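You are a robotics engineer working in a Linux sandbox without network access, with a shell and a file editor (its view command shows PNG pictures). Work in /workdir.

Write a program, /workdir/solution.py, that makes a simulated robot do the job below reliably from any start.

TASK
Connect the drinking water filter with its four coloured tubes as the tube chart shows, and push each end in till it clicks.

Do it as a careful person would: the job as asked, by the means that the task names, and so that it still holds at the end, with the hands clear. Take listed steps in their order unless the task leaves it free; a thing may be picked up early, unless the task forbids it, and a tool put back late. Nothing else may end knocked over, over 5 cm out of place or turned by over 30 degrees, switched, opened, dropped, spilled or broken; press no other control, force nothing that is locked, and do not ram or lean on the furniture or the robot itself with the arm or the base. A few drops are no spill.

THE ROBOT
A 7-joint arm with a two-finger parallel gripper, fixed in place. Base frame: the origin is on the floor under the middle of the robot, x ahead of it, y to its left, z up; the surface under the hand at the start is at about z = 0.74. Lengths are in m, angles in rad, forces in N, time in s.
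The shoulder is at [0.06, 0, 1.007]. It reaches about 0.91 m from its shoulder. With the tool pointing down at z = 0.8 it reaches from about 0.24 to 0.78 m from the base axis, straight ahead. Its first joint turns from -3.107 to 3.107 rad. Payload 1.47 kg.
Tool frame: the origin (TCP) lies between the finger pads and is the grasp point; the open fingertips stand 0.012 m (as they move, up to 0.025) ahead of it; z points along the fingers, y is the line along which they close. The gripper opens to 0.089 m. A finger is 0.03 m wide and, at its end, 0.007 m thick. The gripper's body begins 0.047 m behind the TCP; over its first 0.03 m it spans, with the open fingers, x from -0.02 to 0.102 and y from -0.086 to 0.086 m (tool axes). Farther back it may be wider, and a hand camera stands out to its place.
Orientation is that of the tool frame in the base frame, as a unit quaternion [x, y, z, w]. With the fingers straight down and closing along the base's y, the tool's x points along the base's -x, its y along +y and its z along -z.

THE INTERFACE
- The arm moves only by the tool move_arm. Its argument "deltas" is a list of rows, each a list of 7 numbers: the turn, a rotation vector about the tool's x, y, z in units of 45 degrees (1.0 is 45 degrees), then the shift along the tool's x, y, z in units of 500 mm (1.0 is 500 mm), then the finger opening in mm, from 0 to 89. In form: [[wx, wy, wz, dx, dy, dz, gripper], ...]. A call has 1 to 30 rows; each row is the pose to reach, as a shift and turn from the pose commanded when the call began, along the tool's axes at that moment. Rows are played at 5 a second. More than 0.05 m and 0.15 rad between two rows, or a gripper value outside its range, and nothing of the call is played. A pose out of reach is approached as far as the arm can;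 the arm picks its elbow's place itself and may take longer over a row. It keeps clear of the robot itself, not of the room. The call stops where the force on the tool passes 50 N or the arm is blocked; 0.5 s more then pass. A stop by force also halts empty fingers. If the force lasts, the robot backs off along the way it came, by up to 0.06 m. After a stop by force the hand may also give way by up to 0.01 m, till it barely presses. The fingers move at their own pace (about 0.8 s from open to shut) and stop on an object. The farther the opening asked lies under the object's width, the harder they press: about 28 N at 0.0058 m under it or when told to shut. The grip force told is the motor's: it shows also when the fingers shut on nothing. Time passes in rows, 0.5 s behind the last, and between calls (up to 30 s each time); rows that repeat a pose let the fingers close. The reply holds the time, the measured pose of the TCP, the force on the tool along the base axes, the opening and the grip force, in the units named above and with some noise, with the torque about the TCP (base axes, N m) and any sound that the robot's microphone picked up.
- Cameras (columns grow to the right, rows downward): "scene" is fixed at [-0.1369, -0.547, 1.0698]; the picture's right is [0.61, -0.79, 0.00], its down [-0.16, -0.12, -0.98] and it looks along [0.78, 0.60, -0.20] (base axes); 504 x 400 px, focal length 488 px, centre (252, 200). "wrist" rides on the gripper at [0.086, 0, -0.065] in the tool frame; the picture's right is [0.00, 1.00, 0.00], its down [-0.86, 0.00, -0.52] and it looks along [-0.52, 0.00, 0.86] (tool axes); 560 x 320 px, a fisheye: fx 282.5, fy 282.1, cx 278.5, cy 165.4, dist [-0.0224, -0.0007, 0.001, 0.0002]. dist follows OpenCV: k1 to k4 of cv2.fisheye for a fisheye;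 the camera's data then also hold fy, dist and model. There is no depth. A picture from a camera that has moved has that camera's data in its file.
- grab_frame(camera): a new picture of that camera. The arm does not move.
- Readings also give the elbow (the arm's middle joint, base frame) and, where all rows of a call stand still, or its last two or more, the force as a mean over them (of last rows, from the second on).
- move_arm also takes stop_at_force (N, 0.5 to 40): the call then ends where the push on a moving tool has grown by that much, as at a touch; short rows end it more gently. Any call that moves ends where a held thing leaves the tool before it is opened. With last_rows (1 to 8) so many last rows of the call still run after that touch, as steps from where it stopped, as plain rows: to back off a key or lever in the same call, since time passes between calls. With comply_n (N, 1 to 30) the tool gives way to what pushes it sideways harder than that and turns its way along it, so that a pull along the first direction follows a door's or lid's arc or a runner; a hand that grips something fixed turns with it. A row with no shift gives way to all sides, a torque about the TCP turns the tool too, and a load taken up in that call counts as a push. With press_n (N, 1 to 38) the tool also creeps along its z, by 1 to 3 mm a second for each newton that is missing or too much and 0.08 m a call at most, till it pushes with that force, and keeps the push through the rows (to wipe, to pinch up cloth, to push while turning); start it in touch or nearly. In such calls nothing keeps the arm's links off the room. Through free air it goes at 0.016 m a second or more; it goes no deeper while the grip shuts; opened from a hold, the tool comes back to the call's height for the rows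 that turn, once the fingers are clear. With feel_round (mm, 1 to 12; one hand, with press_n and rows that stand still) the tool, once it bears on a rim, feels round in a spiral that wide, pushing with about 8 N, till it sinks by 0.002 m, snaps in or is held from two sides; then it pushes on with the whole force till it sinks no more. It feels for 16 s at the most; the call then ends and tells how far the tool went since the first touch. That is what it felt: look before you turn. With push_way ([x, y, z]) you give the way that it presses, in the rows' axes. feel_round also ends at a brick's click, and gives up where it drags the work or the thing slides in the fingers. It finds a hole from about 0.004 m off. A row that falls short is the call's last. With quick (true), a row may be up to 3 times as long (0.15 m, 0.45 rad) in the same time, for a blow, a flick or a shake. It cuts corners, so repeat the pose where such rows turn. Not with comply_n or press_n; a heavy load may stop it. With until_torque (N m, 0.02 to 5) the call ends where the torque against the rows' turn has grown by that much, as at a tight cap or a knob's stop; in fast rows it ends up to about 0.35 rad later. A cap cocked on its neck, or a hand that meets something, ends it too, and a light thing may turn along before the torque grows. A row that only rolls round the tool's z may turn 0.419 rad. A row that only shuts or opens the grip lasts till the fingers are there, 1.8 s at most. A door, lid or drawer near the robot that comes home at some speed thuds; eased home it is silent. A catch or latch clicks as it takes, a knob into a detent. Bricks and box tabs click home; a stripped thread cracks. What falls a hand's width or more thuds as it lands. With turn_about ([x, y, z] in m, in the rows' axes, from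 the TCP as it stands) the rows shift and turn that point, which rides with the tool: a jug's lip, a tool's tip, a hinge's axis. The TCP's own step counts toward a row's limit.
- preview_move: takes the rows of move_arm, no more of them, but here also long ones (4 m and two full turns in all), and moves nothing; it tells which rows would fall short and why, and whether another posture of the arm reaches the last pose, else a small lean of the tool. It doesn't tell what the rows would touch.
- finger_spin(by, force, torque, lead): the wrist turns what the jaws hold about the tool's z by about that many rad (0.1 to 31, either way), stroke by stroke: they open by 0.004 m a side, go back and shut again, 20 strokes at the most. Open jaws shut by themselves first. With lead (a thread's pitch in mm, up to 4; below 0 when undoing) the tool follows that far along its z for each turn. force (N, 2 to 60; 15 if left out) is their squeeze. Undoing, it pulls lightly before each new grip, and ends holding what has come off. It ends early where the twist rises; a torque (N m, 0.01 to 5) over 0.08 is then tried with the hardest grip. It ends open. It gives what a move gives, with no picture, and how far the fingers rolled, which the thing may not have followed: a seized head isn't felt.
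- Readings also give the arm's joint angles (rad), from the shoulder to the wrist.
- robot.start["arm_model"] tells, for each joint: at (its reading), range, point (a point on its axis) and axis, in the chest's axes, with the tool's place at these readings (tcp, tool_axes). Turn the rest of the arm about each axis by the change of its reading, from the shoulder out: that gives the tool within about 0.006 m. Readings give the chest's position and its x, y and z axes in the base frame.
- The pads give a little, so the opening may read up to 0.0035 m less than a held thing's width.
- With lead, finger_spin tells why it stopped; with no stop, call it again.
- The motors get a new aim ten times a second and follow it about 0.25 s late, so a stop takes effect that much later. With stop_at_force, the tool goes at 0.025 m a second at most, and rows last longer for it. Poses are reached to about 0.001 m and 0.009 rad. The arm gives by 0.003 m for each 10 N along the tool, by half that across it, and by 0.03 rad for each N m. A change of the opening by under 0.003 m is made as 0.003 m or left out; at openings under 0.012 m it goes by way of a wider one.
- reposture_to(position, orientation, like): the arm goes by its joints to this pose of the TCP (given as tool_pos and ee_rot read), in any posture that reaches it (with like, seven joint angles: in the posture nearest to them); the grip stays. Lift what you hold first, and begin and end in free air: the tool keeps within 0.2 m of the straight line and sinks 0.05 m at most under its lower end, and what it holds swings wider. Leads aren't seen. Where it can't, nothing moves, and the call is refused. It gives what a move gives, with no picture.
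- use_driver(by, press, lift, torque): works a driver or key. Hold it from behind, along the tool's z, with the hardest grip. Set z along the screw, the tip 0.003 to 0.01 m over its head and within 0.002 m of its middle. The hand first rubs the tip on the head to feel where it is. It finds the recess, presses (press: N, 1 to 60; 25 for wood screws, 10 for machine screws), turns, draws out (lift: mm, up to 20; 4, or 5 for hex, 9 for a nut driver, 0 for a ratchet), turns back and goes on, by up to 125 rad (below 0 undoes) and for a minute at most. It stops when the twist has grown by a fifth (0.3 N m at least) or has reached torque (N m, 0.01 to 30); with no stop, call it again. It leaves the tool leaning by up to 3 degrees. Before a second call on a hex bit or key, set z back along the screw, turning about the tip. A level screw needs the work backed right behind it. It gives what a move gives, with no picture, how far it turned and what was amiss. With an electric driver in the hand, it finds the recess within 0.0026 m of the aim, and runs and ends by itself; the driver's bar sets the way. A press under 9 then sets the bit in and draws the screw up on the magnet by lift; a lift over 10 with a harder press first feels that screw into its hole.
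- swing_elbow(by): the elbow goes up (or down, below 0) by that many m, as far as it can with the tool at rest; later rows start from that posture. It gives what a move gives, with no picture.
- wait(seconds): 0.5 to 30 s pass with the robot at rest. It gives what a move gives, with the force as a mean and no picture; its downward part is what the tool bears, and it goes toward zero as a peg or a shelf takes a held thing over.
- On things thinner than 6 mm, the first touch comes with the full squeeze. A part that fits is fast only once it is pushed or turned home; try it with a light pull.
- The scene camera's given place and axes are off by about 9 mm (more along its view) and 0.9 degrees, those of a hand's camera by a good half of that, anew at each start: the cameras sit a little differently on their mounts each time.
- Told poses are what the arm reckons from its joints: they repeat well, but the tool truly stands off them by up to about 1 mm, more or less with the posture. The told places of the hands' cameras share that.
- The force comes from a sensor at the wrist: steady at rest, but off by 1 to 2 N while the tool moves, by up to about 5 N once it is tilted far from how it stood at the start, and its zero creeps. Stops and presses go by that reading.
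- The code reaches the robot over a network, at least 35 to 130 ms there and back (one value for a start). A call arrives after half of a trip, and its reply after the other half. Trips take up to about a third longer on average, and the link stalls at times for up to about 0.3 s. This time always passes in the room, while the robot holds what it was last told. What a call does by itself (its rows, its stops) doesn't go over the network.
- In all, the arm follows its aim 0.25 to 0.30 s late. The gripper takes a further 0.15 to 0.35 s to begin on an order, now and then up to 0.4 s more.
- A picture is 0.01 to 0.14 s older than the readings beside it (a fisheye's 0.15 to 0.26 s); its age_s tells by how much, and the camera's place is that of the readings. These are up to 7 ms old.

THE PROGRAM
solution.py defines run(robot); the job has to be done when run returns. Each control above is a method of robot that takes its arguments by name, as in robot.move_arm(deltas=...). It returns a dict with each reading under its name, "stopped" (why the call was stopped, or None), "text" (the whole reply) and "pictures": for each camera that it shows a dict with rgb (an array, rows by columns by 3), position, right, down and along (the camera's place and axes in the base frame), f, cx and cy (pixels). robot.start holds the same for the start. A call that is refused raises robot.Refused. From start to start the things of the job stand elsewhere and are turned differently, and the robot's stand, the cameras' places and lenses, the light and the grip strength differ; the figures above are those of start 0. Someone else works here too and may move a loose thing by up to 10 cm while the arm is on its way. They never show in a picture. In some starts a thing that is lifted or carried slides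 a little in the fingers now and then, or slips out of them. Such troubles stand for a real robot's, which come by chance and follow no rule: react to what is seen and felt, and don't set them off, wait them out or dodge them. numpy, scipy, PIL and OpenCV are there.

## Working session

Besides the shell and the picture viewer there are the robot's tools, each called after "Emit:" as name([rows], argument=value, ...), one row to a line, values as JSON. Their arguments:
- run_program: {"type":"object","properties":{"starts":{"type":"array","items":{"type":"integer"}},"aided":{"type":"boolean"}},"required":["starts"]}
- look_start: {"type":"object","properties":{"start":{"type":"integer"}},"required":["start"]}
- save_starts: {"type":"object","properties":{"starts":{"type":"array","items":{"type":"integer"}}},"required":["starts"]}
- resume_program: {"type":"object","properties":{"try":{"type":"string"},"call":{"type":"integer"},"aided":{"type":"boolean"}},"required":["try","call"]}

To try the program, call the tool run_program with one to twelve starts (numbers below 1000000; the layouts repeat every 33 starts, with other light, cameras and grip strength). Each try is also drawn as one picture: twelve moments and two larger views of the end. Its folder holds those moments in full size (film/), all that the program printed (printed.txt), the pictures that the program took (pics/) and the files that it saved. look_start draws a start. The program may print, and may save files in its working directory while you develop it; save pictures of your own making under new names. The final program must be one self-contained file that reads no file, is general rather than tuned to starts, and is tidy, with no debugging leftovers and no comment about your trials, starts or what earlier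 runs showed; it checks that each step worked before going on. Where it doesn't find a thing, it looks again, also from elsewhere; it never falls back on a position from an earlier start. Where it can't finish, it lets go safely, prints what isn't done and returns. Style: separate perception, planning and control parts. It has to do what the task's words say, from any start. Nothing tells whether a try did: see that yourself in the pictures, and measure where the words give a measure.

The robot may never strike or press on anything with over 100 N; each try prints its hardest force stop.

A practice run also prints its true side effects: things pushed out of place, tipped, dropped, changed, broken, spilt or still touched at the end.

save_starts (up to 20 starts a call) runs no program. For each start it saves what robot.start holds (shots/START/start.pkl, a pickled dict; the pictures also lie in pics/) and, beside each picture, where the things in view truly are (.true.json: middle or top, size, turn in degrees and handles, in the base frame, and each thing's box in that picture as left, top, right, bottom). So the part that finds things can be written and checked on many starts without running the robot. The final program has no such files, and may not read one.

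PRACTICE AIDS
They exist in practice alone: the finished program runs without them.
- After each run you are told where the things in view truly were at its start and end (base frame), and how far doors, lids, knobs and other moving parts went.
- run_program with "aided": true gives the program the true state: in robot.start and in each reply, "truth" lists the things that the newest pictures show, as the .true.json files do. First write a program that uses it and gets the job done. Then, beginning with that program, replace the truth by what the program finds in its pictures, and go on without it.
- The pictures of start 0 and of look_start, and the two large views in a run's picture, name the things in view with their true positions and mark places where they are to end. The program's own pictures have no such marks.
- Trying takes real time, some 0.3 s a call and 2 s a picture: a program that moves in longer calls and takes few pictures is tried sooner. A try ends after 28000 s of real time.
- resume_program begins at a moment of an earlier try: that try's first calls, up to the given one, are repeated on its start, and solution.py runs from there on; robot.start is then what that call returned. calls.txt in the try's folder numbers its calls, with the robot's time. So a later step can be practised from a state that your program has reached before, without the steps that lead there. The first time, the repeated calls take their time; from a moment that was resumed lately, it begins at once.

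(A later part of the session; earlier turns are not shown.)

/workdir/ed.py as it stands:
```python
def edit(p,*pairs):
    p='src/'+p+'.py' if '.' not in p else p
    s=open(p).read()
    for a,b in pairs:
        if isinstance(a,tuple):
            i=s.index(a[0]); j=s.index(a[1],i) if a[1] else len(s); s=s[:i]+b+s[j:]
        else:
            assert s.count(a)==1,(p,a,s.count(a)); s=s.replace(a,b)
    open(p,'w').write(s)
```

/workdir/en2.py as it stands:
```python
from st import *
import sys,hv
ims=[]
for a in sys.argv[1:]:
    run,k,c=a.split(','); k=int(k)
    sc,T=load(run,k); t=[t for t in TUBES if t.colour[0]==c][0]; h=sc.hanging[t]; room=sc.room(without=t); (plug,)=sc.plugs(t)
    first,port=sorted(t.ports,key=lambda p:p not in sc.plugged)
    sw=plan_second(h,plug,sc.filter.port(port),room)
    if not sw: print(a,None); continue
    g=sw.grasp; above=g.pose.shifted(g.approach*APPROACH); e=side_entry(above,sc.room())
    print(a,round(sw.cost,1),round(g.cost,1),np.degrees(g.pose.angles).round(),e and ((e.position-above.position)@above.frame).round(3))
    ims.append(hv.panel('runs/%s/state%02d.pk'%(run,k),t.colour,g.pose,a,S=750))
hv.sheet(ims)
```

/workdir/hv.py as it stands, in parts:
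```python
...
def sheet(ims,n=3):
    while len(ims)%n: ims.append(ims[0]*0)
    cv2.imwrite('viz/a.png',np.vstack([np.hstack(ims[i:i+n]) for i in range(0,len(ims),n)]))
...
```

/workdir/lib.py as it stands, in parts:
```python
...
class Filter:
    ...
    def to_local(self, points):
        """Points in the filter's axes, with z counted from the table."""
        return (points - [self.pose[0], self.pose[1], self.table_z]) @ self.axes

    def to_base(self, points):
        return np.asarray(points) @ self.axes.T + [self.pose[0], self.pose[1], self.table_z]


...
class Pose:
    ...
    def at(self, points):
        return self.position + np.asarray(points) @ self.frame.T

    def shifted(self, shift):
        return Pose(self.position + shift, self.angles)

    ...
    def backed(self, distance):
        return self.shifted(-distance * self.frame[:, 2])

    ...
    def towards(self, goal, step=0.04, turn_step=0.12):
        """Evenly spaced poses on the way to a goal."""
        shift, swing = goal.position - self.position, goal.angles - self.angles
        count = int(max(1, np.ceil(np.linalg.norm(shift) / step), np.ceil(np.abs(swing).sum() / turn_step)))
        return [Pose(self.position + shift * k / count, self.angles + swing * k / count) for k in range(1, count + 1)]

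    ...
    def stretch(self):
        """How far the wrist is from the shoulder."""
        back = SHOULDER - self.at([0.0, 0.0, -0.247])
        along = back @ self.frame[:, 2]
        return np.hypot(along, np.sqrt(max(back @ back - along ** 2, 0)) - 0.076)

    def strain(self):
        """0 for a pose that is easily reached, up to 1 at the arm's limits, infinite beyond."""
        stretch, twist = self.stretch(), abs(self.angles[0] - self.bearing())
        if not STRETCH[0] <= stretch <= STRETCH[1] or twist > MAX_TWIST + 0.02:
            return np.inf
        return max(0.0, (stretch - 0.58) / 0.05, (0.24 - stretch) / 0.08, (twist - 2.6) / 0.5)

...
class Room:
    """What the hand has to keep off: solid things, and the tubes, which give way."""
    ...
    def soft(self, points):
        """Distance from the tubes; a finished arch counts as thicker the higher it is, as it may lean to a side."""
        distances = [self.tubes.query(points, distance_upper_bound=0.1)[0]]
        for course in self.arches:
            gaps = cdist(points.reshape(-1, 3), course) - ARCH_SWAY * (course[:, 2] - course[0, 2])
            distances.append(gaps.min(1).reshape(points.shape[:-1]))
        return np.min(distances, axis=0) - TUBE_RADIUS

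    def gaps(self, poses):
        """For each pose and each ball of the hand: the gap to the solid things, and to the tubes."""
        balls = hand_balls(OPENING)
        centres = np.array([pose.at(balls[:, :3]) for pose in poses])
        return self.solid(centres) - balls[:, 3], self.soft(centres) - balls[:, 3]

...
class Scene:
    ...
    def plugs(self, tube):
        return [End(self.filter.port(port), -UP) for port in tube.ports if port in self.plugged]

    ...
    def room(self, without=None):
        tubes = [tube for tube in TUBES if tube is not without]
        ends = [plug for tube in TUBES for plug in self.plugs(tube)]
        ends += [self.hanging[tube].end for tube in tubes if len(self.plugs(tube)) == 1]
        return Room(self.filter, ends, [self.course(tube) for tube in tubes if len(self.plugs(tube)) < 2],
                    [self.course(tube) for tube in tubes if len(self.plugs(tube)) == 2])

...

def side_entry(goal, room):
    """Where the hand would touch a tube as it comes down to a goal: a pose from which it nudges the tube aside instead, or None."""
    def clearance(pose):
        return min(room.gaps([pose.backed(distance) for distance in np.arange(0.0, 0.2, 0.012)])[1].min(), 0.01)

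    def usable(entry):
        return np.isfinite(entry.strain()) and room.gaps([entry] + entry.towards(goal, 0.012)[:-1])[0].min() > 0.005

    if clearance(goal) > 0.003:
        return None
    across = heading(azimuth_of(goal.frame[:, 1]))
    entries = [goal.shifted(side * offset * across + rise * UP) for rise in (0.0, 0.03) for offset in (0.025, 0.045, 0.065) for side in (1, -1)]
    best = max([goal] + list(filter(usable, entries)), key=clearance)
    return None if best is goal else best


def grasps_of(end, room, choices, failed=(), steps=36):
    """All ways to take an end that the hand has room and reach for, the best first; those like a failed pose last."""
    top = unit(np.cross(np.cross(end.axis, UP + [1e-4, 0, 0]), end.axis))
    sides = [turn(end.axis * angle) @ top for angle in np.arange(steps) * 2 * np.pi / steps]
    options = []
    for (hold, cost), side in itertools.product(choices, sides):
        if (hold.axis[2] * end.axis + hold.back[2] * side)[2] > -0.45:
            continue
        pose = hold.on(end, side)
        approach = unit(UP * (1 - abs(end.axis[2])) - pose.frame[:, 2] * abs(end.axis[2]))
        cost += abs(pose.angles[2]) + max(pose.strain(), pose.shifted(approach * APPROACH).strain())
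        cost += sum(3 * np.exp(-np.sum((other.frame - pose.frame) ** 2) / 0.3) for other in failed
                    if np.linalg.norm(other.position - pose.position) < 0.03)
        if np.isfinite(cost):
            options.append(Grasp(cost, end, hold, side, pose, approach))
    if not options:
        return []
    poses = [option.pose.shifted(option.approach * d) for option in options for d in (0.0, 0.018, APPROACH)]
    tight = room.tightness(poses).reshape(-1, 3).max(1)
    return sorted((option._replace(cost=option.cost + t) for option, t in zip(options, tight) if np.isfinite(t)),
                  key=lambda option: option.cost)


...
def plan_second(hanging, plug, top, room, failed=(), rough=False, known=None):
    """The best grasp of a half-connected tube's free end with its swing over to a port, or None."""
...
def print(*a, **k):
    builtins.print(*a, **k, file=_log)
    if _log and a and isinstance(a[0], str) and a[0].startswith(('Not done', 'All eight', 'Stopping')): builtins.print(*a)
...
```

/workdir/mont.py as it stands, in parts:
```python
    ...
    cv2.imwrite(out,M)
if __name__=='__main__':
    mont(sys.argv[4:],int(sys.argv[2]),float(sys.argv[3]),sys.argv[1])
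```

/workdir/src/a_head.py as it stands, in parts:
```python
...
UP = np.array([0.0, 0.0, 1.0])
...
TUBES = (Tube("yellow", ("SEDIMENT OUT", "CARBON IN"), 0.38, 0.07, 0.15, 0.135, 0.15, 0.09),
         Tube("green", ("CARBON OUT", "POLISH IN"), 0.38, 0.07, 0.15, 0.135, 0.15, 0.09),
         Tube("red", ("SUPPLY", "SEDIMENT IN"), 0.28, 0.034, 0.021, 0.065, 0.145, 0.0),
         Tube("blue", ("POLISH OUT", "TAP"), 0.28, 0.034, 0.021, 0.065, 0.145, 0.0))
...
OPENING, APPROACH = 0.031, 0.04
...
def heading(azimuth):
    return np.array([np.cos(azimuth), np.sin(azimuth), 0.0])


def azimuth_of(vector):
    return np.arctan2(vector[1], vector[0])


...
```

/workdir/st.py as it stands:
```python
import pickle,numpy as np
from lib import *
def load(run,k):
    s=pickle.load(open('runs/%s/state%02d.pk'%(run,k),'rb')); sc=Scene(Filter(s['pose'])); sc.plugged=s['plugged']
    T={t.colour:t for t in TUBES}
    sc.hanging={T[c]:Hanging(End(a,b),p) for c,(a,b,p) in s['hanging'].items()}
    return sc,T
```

```bash
cd /workdir && cat > en3.py <<'E'
from st import *
import sys
for a in sys.argv[1:]:
    run,k,c=a.split(','); k=int(k)
    sc,T=load(run,k); t=[t for t in TUBES if t.colour[0]==c][0]; h=sc.hanging[t]; room=sc.room(without=t); (plug,)=sc.plugs(t)
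    first,port=sorted(t.ports,key=lambda p:p not in sc.plugged)
    g=plan_second(h,plug,sc.filter.port(port),room).grasp; goal=g.pose.shifted(g.approach*APPROACH); room=sc.room()
    across = heading(azimuth_of(goal.frame[:, 1])); print(a)
    for rise in (0,0.03):
      for o in (0,0.025,-0.025,0.045,-0.045,0.065,-0.065):
        e=goal.shifted(o*across+rise*UP); print(rise,o,round(e.stretch(),3),(room.gaps([e.backed(d) for d in np.arange(0,0.2,0.024)])[1].min(1)*1e3).round(),round(room.gaps([e]+e.towards(goal,0.012)[:-1])[0].min()*1e3))
E
python en3.py 036_start121,3,y 024_start20,11,g
```

```text
036_start121,3,y
0 0 0.623 [  0. -11.  -2.   4.  17.  30.  36.  45.  61.] 27
0 0.025 0.643 [11. 13. 21. 24. 37. 52. 60. 69. 83.] 27
0 -0.025 0.604 [-16. -12. -18. -13.  -1.   9.  15.  24.  40.] 19
0 0.045 0.659 [24. 32. 36. 42. 54. 70. 79. 88. inf] 10
0 -0.045 0.588 [-33. -30. -26. -15. -18.  -6.   0.   6.  28.] 19
0 0.065 0.675 [39. 48. 54. 61. 72. 92. inf inf inf] -8
0 -0.065 0.573 [-36. -34. -29. -17. -12.  -1.  -1.   4.  24.] 19
0.03 0 0.627 [-16. -10.  -1.  16.  26.  30.  42.  59.  79.] 35
0.03 0.025 0.647 [ 7. 13. 20. 34. 48. 54. 65. 80. inf] 36
0.03 -0.025 0.608 [-16. -17. -17.  -6.   6.   8.  20.  40.  63.] 30
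0.03 0.045 0.663 [27. 29. 37. 51. 66. 73. 84. inf inf] 20
0.03 -0.045 0.593 [-34. -30. -12. -16.  -9.  -4.   7.  31.  55.] 27
0.03 0.065 0.679 [43. 47. 55. 69. 87. 93. inf inf inf] 2
0.03 -0.065 0.578 [-25. -22. -18. -15.   2.   7.  13.  31.  53.] 26
024_start20,11,g
0 0 0.168 [ -8.  -6.   5.  28.  52.  76. 228. 246. 265.] 18
0 0.025 0.176 [-13.  -6.  -3.  19.  43.  65.  88. 238. 257.] 7
0 -0.025 0.159 [ -5.   5.  22.  43.  66.  89. 238. 256. 275.] 22
0 0.045 0.184 [-18. -10.  -5.   7.  30.  54.  78. 233. 252.] 7
0 -0.045 0.151 [  9.  22.  38.  57.  79. 229. 246. 264. 283.] 22
0 0.065 0.192 [-16.  -4.  -5.   6.  26.  48.  72. 228. 247.] 7
0 -0.065 0.143 [ 28.  39.  56.  73.  93. 239. 256. 273. 292.] 22
0.03 0 0.15 [ -6.  -3.  20.  44.  68.  92. 226. 246. 266.] 22
0.03 0.025 0.16 [ -6.  -5.  13.  37.  60.  83. 219. 238. 259.] 17
0.03 -0.025 0.14 [ -4.   9.  32.  55.  79. 217. 236. 255. 275.] 25
0.03 0.045 0.169 [ -9.  -6.   4.  28.  51.  74. 214. 233. 254.] 15
0.03 -0.045 0.133 [  6.  23.  44.  67.  90. 225. 244. 263. 283.] 27
0.03 0.065 0.178 [-12.  -6.   1.  19.  42.  65.  89. 230. 250.] 14
0.03 -0.065 0.126 [ 24.  41.  59.  80. 217. 234. 252. 272. 291.] 26
```

```bash
cd /workdir && python - <<'E'
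from ed import edit
edit('i_plan',(('def side_entry(','def grasps_of('),'''def side_entry(goal, room):
    """Where the hand would touch a tube as it comes down to a goal: a pose from which it nudges the tube aside instead, or None."""
    def clearance(pose):
        return min(room.gaps([pose.backed(distance) for distance in np.arange(0.0, 0.2, 0.012)])[1].min(), 0.008)

    if clearance(goal) > 0.002:
        return None
    across, options = azimuth_of(goal.frame[:, 1]), [(clearance(goal), None)]
    for way, offset, rise in itertools.product(np.radians(np.arange(0, 360, 30)), (0.025, 0.045, 0.065), (0.0, 0.03)):
        entry = goal.shifted(offset * heading(across + way) + rise * UP)
        solid, soft = (gaps.min(1) for gaps in room.gaps([entry] + entry.towards(goal, 0.012)))
        if np.isfinite(entry.strain()) and solid[:-1].min() > 0.005:
            detour = 0.002 * abs(np.sin(way)) + 0.01 * offset + 0.05 * rise
            options.append((clearance(entry) - 0.5 * (soft[-1] - soft.min()) - detour, entry))
    return max(options, key=lambda option: option[0])[1]


'''))
edit('h_room',("""distance_upper_bound=0.1)[0]]""","""distance_upper_bound=0.1)[0].clip(max=0.1)]"""))
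E
sh mklib.sh; python en2.py 036_start121,3,y 035_start88,3,y 027_start55,3,y 023_start22,4,y 036_start115,7,g 035_start82,7,g 035_start82,9,g 036_start127,3,y 036_start127,7,y 035_start94,3,y 035_start93,6,g 024_start20,8,g 024_start27,6,g 024_start16,6,g 024_start20,11,g 036_start115,3,y; python lg.py 036_start127 125 330 | grep -v pic | cut -c1-150 | sed 's/ q \[.*el [0-9.]*//'
```

```text
036_start121,3,y 8.5 4.7 [67. -4. 15.] [ 0.039 -0.022  0.003]
035_start88,3,y 8.6 4.8 [66. -4. 15.] [ 0.039 -0.022  0.003]
027_start55,3,y 10.6 6.9 [ 83. -19. -24.] [-0.006 -0.041 -0.016]
023_start22,4,y 7.7 4.0 [ 92. -13. -23.] None
036_start115,7,g 13.4 11.4 [-152.   -6.    8.] [ 0.033 -0.056  0.005]
035_start82,7,g 14.0 12.2 [-150.    7.    9.] [ 0.055 -0.032  0.012]
035_start82,9,g 19.2 8.1 [-40.  50.  15.] [-0.003 -0.025  0.003]
036_start127,3,y 17.1 13.3 [ 77.   9. -19.] [ 0.008 -0.052 -0.049]
036_start127,7,y 12.7 8.9 [73. 23. 10.] [ 0.003  0.044 -0.007]
035_start94,3,y 17.5 13.7 [ 75.  16. -10.] [ 0.061  0.037 -0.007]
035_start93,6,g 6.9 5.3 [-134.  -21.   18.] [ 0.014 -0.021  0.001]
024_start20,8,g 15.3 10.5 [153.   7. -25.] [-0.029 -0.051 -0.028]
024_start27,6,g 11.6 8.7 [175. -33.   8.] [-0.02   0.061 -0.031]
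024_start16,6,g 11.0 9.6 [-156.   14.   17.] [ 0.059 -0.04  -0.004]
024_start20,11,g 13.5 7.6 [135. -38. -43.] [-0.044 -0.047  0.003]
036_start115,3,y 2.7 1.6 [42. -8. -5.] None
 t=126.6 [0.5421 0.3997 0.8824] [120 -39 0] err [-0.2 -0.1 0.7] F [0.3, 0.2, -0.5] w 0.0308
 t=131.2 [0.4721 0.2785 0.8819] [180 -39 0] err [-0.4 -0.5 0.2] F [0.2, 0.1, -0.2] w 0.0308
 END found4 yellow m0.71 [0.6264 0.2894 0.7468] az+90 156 tilt 70.1 err [-0.6 -0.3 -0.3] true yaw -51.0 tilt 72
 t=139.7 [0.6291 0.2816 0.9602] [21 2 0] err [0.4 -0.4 0.2] F [0.2, 0.1, -0.2] w 0.0308
 t=141.2 [0.6347 0.2821 0.9446] [15 3 0] err [-0.1 -0. 0.1] F [-0.1, -0.3, -0.4] w 0.0308
 t=145.6 [0.6759 0.1847 0.912] [-60 -27 0] err [-0. -0. 0.1] F [0.0, 0.0, -0.2] w 0.0308
 END found5 yellow m0.76 [0.6263 0.2897 0.7474] az+90 157 tilt 70.6 err [-0.7 0. 0.2] true yaw -51.0 tilt 72
 retraced 609
 cost ((17.1), (13.3))
 STATE 3 call None
 second SEDIMENT OUT 17.1 13.3 lean 60 [77. 9. -19.] round -153 to -158 wide 0.0
 entry [-0.063 0.018 0.]
 t=155.2 [0.5205 0.2899 0.8815] [77 9 -19] err [-0.4 0.7 0.6] F [0.3, 0.1, -0.3] w 0.0308
 t=156.2 [0.5329 0.2917 0.8476] [77 9 -19] err [-0.3 -0. -0.6] F [0.5, 0.0, -0.4] w 0.0308
 t=158.6 [0.5455 0.2938 0.8158] [77 9 -19] err [0. -0.5 0.2] F [0.5, -0.2, 0.0] w 0.0308
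 t=162.4 [0.6081 0.2765 0.8158] [77 9 -19] err [0.1 -0. 0.2] F [0.1, -0.1, -0.4] w 0.0308
 END take yellow m0.58 [0.6322 0.2885 0.7489] az+90 149 tilt 73.3 err [-3.5 1. 1.5] true yaw -160.0 tilt 82
The yellow tube: the end is not where it was.
 t=167.2 [0.5766 0.2702 0.8996] [77 9 -19] err [0.2 0.1 0.] F [0.2, 0.5, -0.2] w 0.0308
 t=172.0 [0.535 0.2546 0.9904] [77 7 -15] err [0. -0. 0.5] F [0.3, 0.3, -0.4] w 0.0308
 t=173.8 [0.4674 0.2129 1.0905] [77 0 0] err [-0.2 -0.3 0.5] F [-0.1, -0.1, -0.3] w 0.0308
 t=175.9 [0.4675 0.2129 1.0904] [77 0 0] err [-0.1 -0.3 0.4] F [-0.2, 0.0, -0.5] w 0.0805
 t=177.9 [0.4675 0.2129 1.0904] [77 0 0] err [-0.1 -0.3 0.4] F [-0.1, 0.1, -0.4] w 0.0304
 t=181.2 [0.5907 0.0373 1.0684] [140 8 0] err [-0.3 -0.1 0.2] F [0.0, -0.4, -0.2] w 0.0304
search 0.6 [0.579 0.05 0.817 -0.105]
 follow [(([0.581, 0.051, 0.817, -0.089]), 2), (([0.581, 0.051, 0.817, -0.089]), 2)]
 STATE 4 call None
 t=185.0 [0.5096 0.3073 1.0624] [135 -14 0] err [0.4 0.3 -0.1] F [0.2, -0.2, -0.3] w 0.0304
 t=190.1 [0.6238 0.242 1.0851] [23 3 0] err [0.1 0.2 -0.1] F [0.3, 0.0, 0.0] w 0.0304
 t=194.5 [0.6315 0.1234 1.0631] [-67 -14 0] err [-0.5 0. 0.6] F [0.5, -0.1, -0.3] w 0.0304
 traced 3 1862
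 t=203.4 [0.5531 0.3997 0.888] [120 -27 0] err [0.2 0. 0.4] F [0.2, -0.2, -0.2] w 0.0304
 t=204.8 [0.553 0.3997 0.8876] [120 -39 0] err [0.1 0. -0.] F [0.6, 0.0, -0.6] w 0.0304
 t=209.5 [0.4834 0.2794 0.8878] [180 -39 0] err [0.2 0.5 0.2] F [0.1, 0.1, -0.2] w 0.0304
 END found4 yellow m0.72 [0.6265 0.2892 0.7464] az+90 160 tilt 68.8 err [-0.2 -0.5 -0.7] true yaw -47.0 tilt 72
 t=213.8 [0.5018 0.3476 0.8862] [150 -39 0] err [0.1 -0.4 0.6] F [0.3, -0.3, -0.1] w 0.0304
 t=220.8 [0.5208 0.1995 0.9013] [-25 -14 0] err [0.2 0.2 0.4] F [0.4, -0.1, 0.0] w 0.0304
 t=225.4 [0.5311 0.1195 0.9093] [-120 -39 0] err [0.4 0.2 0.2] F [0.2, 0.3, 0.2] w 0.0304
 END found5 yellow m0.73 [0.6264 0.2895 0.7467] az+90 160 tilt 70.1 err [-0.3 -0.3 -0.4] true yaw -47.0 tilt 72
 retraced 669
 cost ((18.5), (14.7))
 STATE 5 call None
 second SEDIMENT OUT 18.5 14.7 lean 39 [70. 31. 0.] round -152 to -158 wide 0.0
 entry [0.061 -0.022 0.]
 t=235.1 [0.6519 0.2226 0.9605] [35 9 0] err [-0.3 -0.3 0.5] F [0.2, -0.1, -0.2] w 0.0304
 t=237.7 [0.6792 0.2475 0.8509] [71 27 0] err [-1. 0.7 0.5] F [0.1, 0.3, -0.4] w 0.0304
 t=240.2 [0.6801 0.2464 0.8145] [71 31 0] err [-0.1 -0.4 0.7] F [-0.2, 0.2, -0.1] w 0.0304
 t=243.1 [0.6366 0.2622 0.8139] [71 31 0] err [17.6 -6.4 0.1] F [1.2, -0.4, -0.4] w 0.0304 stopped in row 7:
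 t=244.4 [0.6362 0.2622 0.8155] [70 31 0] err [17.2 -6.4 1.7] F [2.8, 0.0, 0.3] w 0.0304 stopped in row 3: T
The yellow tube: the hand does not get to it.
 t=248.9 [0.6189 0.219 0.8905] [70 31 0] err [-1.4 0.7 -1.9] F [0.5, -0.2, -0.3] w 0.0304
 t=253.8 [0.5925 0.2089 0.9843] [70 25 0] err [-1.4 0.9 -1.7] F [-0.3, 0.1, -0.5] w 0.0304
 t=255.6 [0.4864 0.1683 1.0882] [70 0 0] err [-2.2 1.3 -1.8] F [0.2, -0.1, -0.3] w 0.0304
 t=257.9 [0.4864 0.1684 1.0882] [70 0 0] err [-2.2 1.4 -1.8] F [0.2, 0.1, -0.3] w 0.0801
 t=260.3 [0.4864 0.1684 1.0882] [70 0 0] err [-2.2 1.4 -1.8] F [0.3, 0.0, -0.3] w 0.0311
 t=261.5 [0.4864 0.1684 1.0882] [70 0 0] err [-2.2 1.4 -1.8] F [0.3, 0.1, -0.3] w 0.0311
 reposture
 t=264.0 [0.5192 0.0324 1.0904] [141 0 0] err [0.3 0. 0.4] F [0.6, 0.3, -0.7] w 0.0311
 t=265.4 [0.5911 0.0373 1.068] [140 8 0] err [0.1 -0.1 -0.2] F [0.1, -0.3, -0.4] w 0.0311
search 0.61 [0.579 0.05 0.817 -0.105]
 follow [(([0.58 , 0.051, 0.817, -0.089]), 2), (([0.58 , 0.051, 0.817, -0.089]), 2)]
 STATE 6 call None
 t=269.2 [0.5085 0.3097 1.062] [135 -14 0] err [-0.2 0.3 0.2] F [0.2, -0.1, 0.0] w 0.0311
 t=274.2 [0.6232 0.2445 1.0842] [23 3 0] err [0. 0.3 -0.3] F [0.1, 0.0, -0.5] w 0.0311
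 t=278.7 [0.6309 0.1259 1.062] [-68 -14 0] err [-0.5 0.2 0.2] F [0.0, -0.3, -0.1] w 0.0311
 traced 3 1709
 t=287.6 [0.5456 0.4006 0.8884] [120 -26 0] err [-0.3 0.2 0.2] F [0.1, 0.0, -0.5] w 0.0311
 t=289.1 [0.5458 0.4006 0.8888] [120 -39 0] err [-0.1 0.2 0.6] F [0.1, 0.0, -0.4] w 0.0311
 t=293.7 [0.4764 0.2795 0.8885] [180 -39 0] err [0.3 -0.1 0.3] F [0.3, -0.1, -0.3] w 0.0311
 t=298.8 [0.4855 0.3397 0.8817] [150 -39 0] err [0.3 -0. -0.] F [0.3, -0.1, -0.6] w 0.0311
 t=305.7 [0.5201 0.2558 0.9373] [-27 -13 0] err [0.3 -0.6 0.1] F [0.2, -0.2, -0.2] w 0.0311
 t=309.9 [0.5409 0.2055 0.9716] [-135 -12 0] err [-0.2 0.4 0.3] F [0.0, -0.1, -0.6] w 0.0311
 END found4 yellow m0.71 [0.6171 0.2901 0.7469] az+90 169 tilt 67.0 err [0.1 -0.8 -1.] true yaw -38.0 tilt 69
 t=315.9 [0.5228 0.1202 0.9098] [-120 -39 0] err [-0.2 0.4 -0.2] F [0.1, 0.3, -0.3] w 0.0311
 t=320.1 [0.6626 0.1015 0.9106] [-75 -39 0] err [0.2 0. 0.6] F [0.4, 0.1, -0.2] w 0.0311
 END found3 yellow m0.74 [0.6178 0.2899 0.7469] az+90 171 tilt 68.6 err [0.9 -1.1 -1.2] true yaw -38.0 tilt 69
 retraced 613
 cost ((15.1), (11.3))
 STATE 7 call None
 second SEDIMENT OUT 15.1 11.3 lean 45 [73. 23. 10.] round -156 to -158 wide 0.0
 entry [0.044 -0.01 0.]
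 t=329.6 [0.664 0.2477 0.9606] [62 12 9] err [0.2 -0.4 0.6] F [0.0, -0.4, -0.3] w 0.0311
```

```bash
cd /workdir && python - <<'E'
from ed import edit
edit('i_plan',(('def side_entry(','def grasps_of('),'''def side_entry(goal, room):
    """Where the hand would touch a tube as it comes down to a goal: a pose from which it nudges the tube aside instead, or None."""
    def clearance(pose):
        return min(room.gaps([pose.backed(distance) for distance in np.arange(0.0, 0.2, 0.012)])[1].min(), 0.006)

    def usable(entry):
        return np.isfinite(entry.strain()) and room.gaps([entry] + entry.towards(goal, 0.012)[:-1])[0].min() > 0.005

    best = goal
    for ways in ((0, 180), (30, -30, 150, -150), (60, -60, 120, -120)):
        if clearance(best) < 0.002:
            entries = [goal.shifted(offset * heading(azimuth_of(goal.frame[:, 1]) + way) + rise * UP)
                       for rise in (0.0, 0.03) for offset in (0.025, 0.045, 0.065) for way in np.radians(ways)]
            best = max([best, *filter(usable, entries)], key=clearance)
    return None if best is goal else best


'''))
edit('h_room',("""distance_upper_bound=0.1)[0].clip(max=0.1)]""","""distance_upper_bound=0.1)[0]]"""))
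E
sh mklib.sh; python en2.py 036_start121,3,y 035_start88,3,y 027_start55,3,y 023_start22,4,y 036_start115,7,g 035_start82,7,g 035_start82,9,g 036_start127,3,y 036_start127,7,y 035_start94,3,y 035_start93,6,g 024_start20,8,g 024_start27,6,g 024_start16,6,g 024_start20,11,g 036_start115,3,y
```

```text
036_start121,3,y 8.5 4.7 [67. -4. 15.] [ 0.039 -0.022  0.003]
035_start88,3,y 8.6 4.8 [66. -4. 15.] [ 0.039 -0.022  0.003]
027_start55,3,y 10.6 6.9 [ 83. -19. -24.] [-0.006 -0.041 -0.016]
023_start22,4,y 7.7 4.0 [ 92. -13. -23.] None
036_start115,7,g 13.4 11.4 [-152.   -6.    8.] [-0.002 -0.069 -0.02 ]
035_start82,7,g 14.0 12.2 [-150.    7.    9.] [ 0.002 -0.069 -0.02 ]
035_start82,9,g 19.2 8.1 [-40.  50.  15.] [-0.003 -0.025  0.003]
036_start127,3,y 17.1 13.3 [ 77.   9. -19.] [ 0.008 -0.052 -0.049]
036_start127,7,y 12.7 8.9 [73. 23. 10.] [ 0.003  0.044 -0.007]
035_start94,3,y 17.5 13.7 [ 75.  16. -10.] [ 0.012 -0.059 -0.038]
035_start93,6,g 6.9 5.3 [-134.  -21.   18.] [ 0.003 -0.024  0.007]
024_start20,8,g 15.3 10.5 [153.   7. -25.] [ 0.007 -0.047 -0.054]
024_start27,6,g 11.6 8.7 [175. -33.   8.] [-0.02   0.061 -0.031]
024_start16,6,g 11.0 9.6 [-156.   14.   17.] [ 0.059 -0.04  -0.004]
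024_start20,11,g 13.5 7.6 [135. -38. -43.] [-0.044 -0.047  0.003]
036_start115,3,y 2.7 1.6 [42. -8. -5.] None
```

```bash
cd /workdir && cat > v3.py <<'E'
from st import *
import sys,hv
def panel(run,k,c,pose=None,path=()):
    sc,T=load(run,k); t=[t for t in TUBES if t.colour[0]==c][0]; e,co=sc.hanging[t]; (plug,)=sc.plugs(t); F=sc.filter; S=900
    o=F.to_local(plug.shoulder); ims=[]; room=Room(F)
    for i,j in ((0,1),(1,2)):
        g=(np.arange(280)-140)/S; u,v=np.meshgrid(g,-g); im=np.full((280,280,3),255,np.uint8); oo=o+[0,0,0.07]
        for w in np.arange(-0.2,0.2,0.01) if j==2 else (0.006,0.04,0.074):
            q=np.zeros((280,280,3)); q[...,i]=u+oo[i]; q[...,j]=v+oo[j]; q[...,3-i-j]=w
            if j==2 and abs(w)>0.11: continue
            m=room.solid(F.to_base(q))<=0; im[m]=(im[m]*0.88) if j==1 else 215
        P=lambda q:(int(140+S*(q[i]-oo[i])),int(140-S*(q[j]-oo[j])))
        q=F.to_local(co); C=cv2.applyColorMap(np.clip(q[:,2]/.22*255,0,255).astype(np.uint8)[:,None],cv2.COLORMAP_JET)[:,0]
        for n in np.argsort(q[:,2]): cv2.circle(im,P(q[n]),1,C[n].tolist(),-1)
        a=F.to_local(np.array([e.shoulder+e.axis*.016,e.shoulder,e.shoulder-e.axis*.025])); cv2.line(im,P(a[1]),P(a[2]),(0,0,0),7);cv2.line(im,P(a[1]),P(a[0]),(0,0,0),2)
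        a=F.to_local(np.array([plug.shoulder,plug.shoulder+UP*.03])); cv2.line(im,P(a[0]),P(a[1]),(255,0,255),7)
        for p in path: cv2.line(im,P(F.to_local(p.at([0,0,.02]))),P(F.to_local(p.at([0,0,-.01]))),(0,0,0),1)
        ims.append(im)
    im=np.hstack(ims); cv2.putText(im,'%s %d'%(run,k),(3,12),0,0.42,(0,0,160),1); cv2.rectangle(im,(0,0),(559,279),(0,0,0),1); return im
if __name__=='__main__':
    hv.sheet([panel(a.split(',')[0],int(a.split(',')[1]),a.split(',')[2]) for a in sys.argv[1:]])
E
for r in 036_start121 036_start115 035_start88 027_start49 024_start20 024_start16 023_start28 023_start20; do echo $r $(grep -A1 '^ cost None' runs/$r/log.txt | grep STATE | awk '{print $2}'); done
```

```text
036_start121 5 6 7 9 10 11 13 14 15 17 18 19 21 22 23
036_start115 9 11 13 14 15 17 18
035_start88 5 6 7
027_start49 12 24 25 27 31
024_start20 10 13
024_start16
023_start28
023_start20
```

```bash
cd /workdir && python v3.py 036_start121,5,y 036_start121,14,y 036_start121,23,y 036_start115,9,g 036_start115,11,g 036_start115,14,g 035_start88,5,y 035_start88,6,y 035_start88,7,y 027_start49,12,g 027_start49,24,g 027_start49,27,g 027_start49,31,g 024_start20,10,g 024_start20,13,g
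```

```text
(no output)
```

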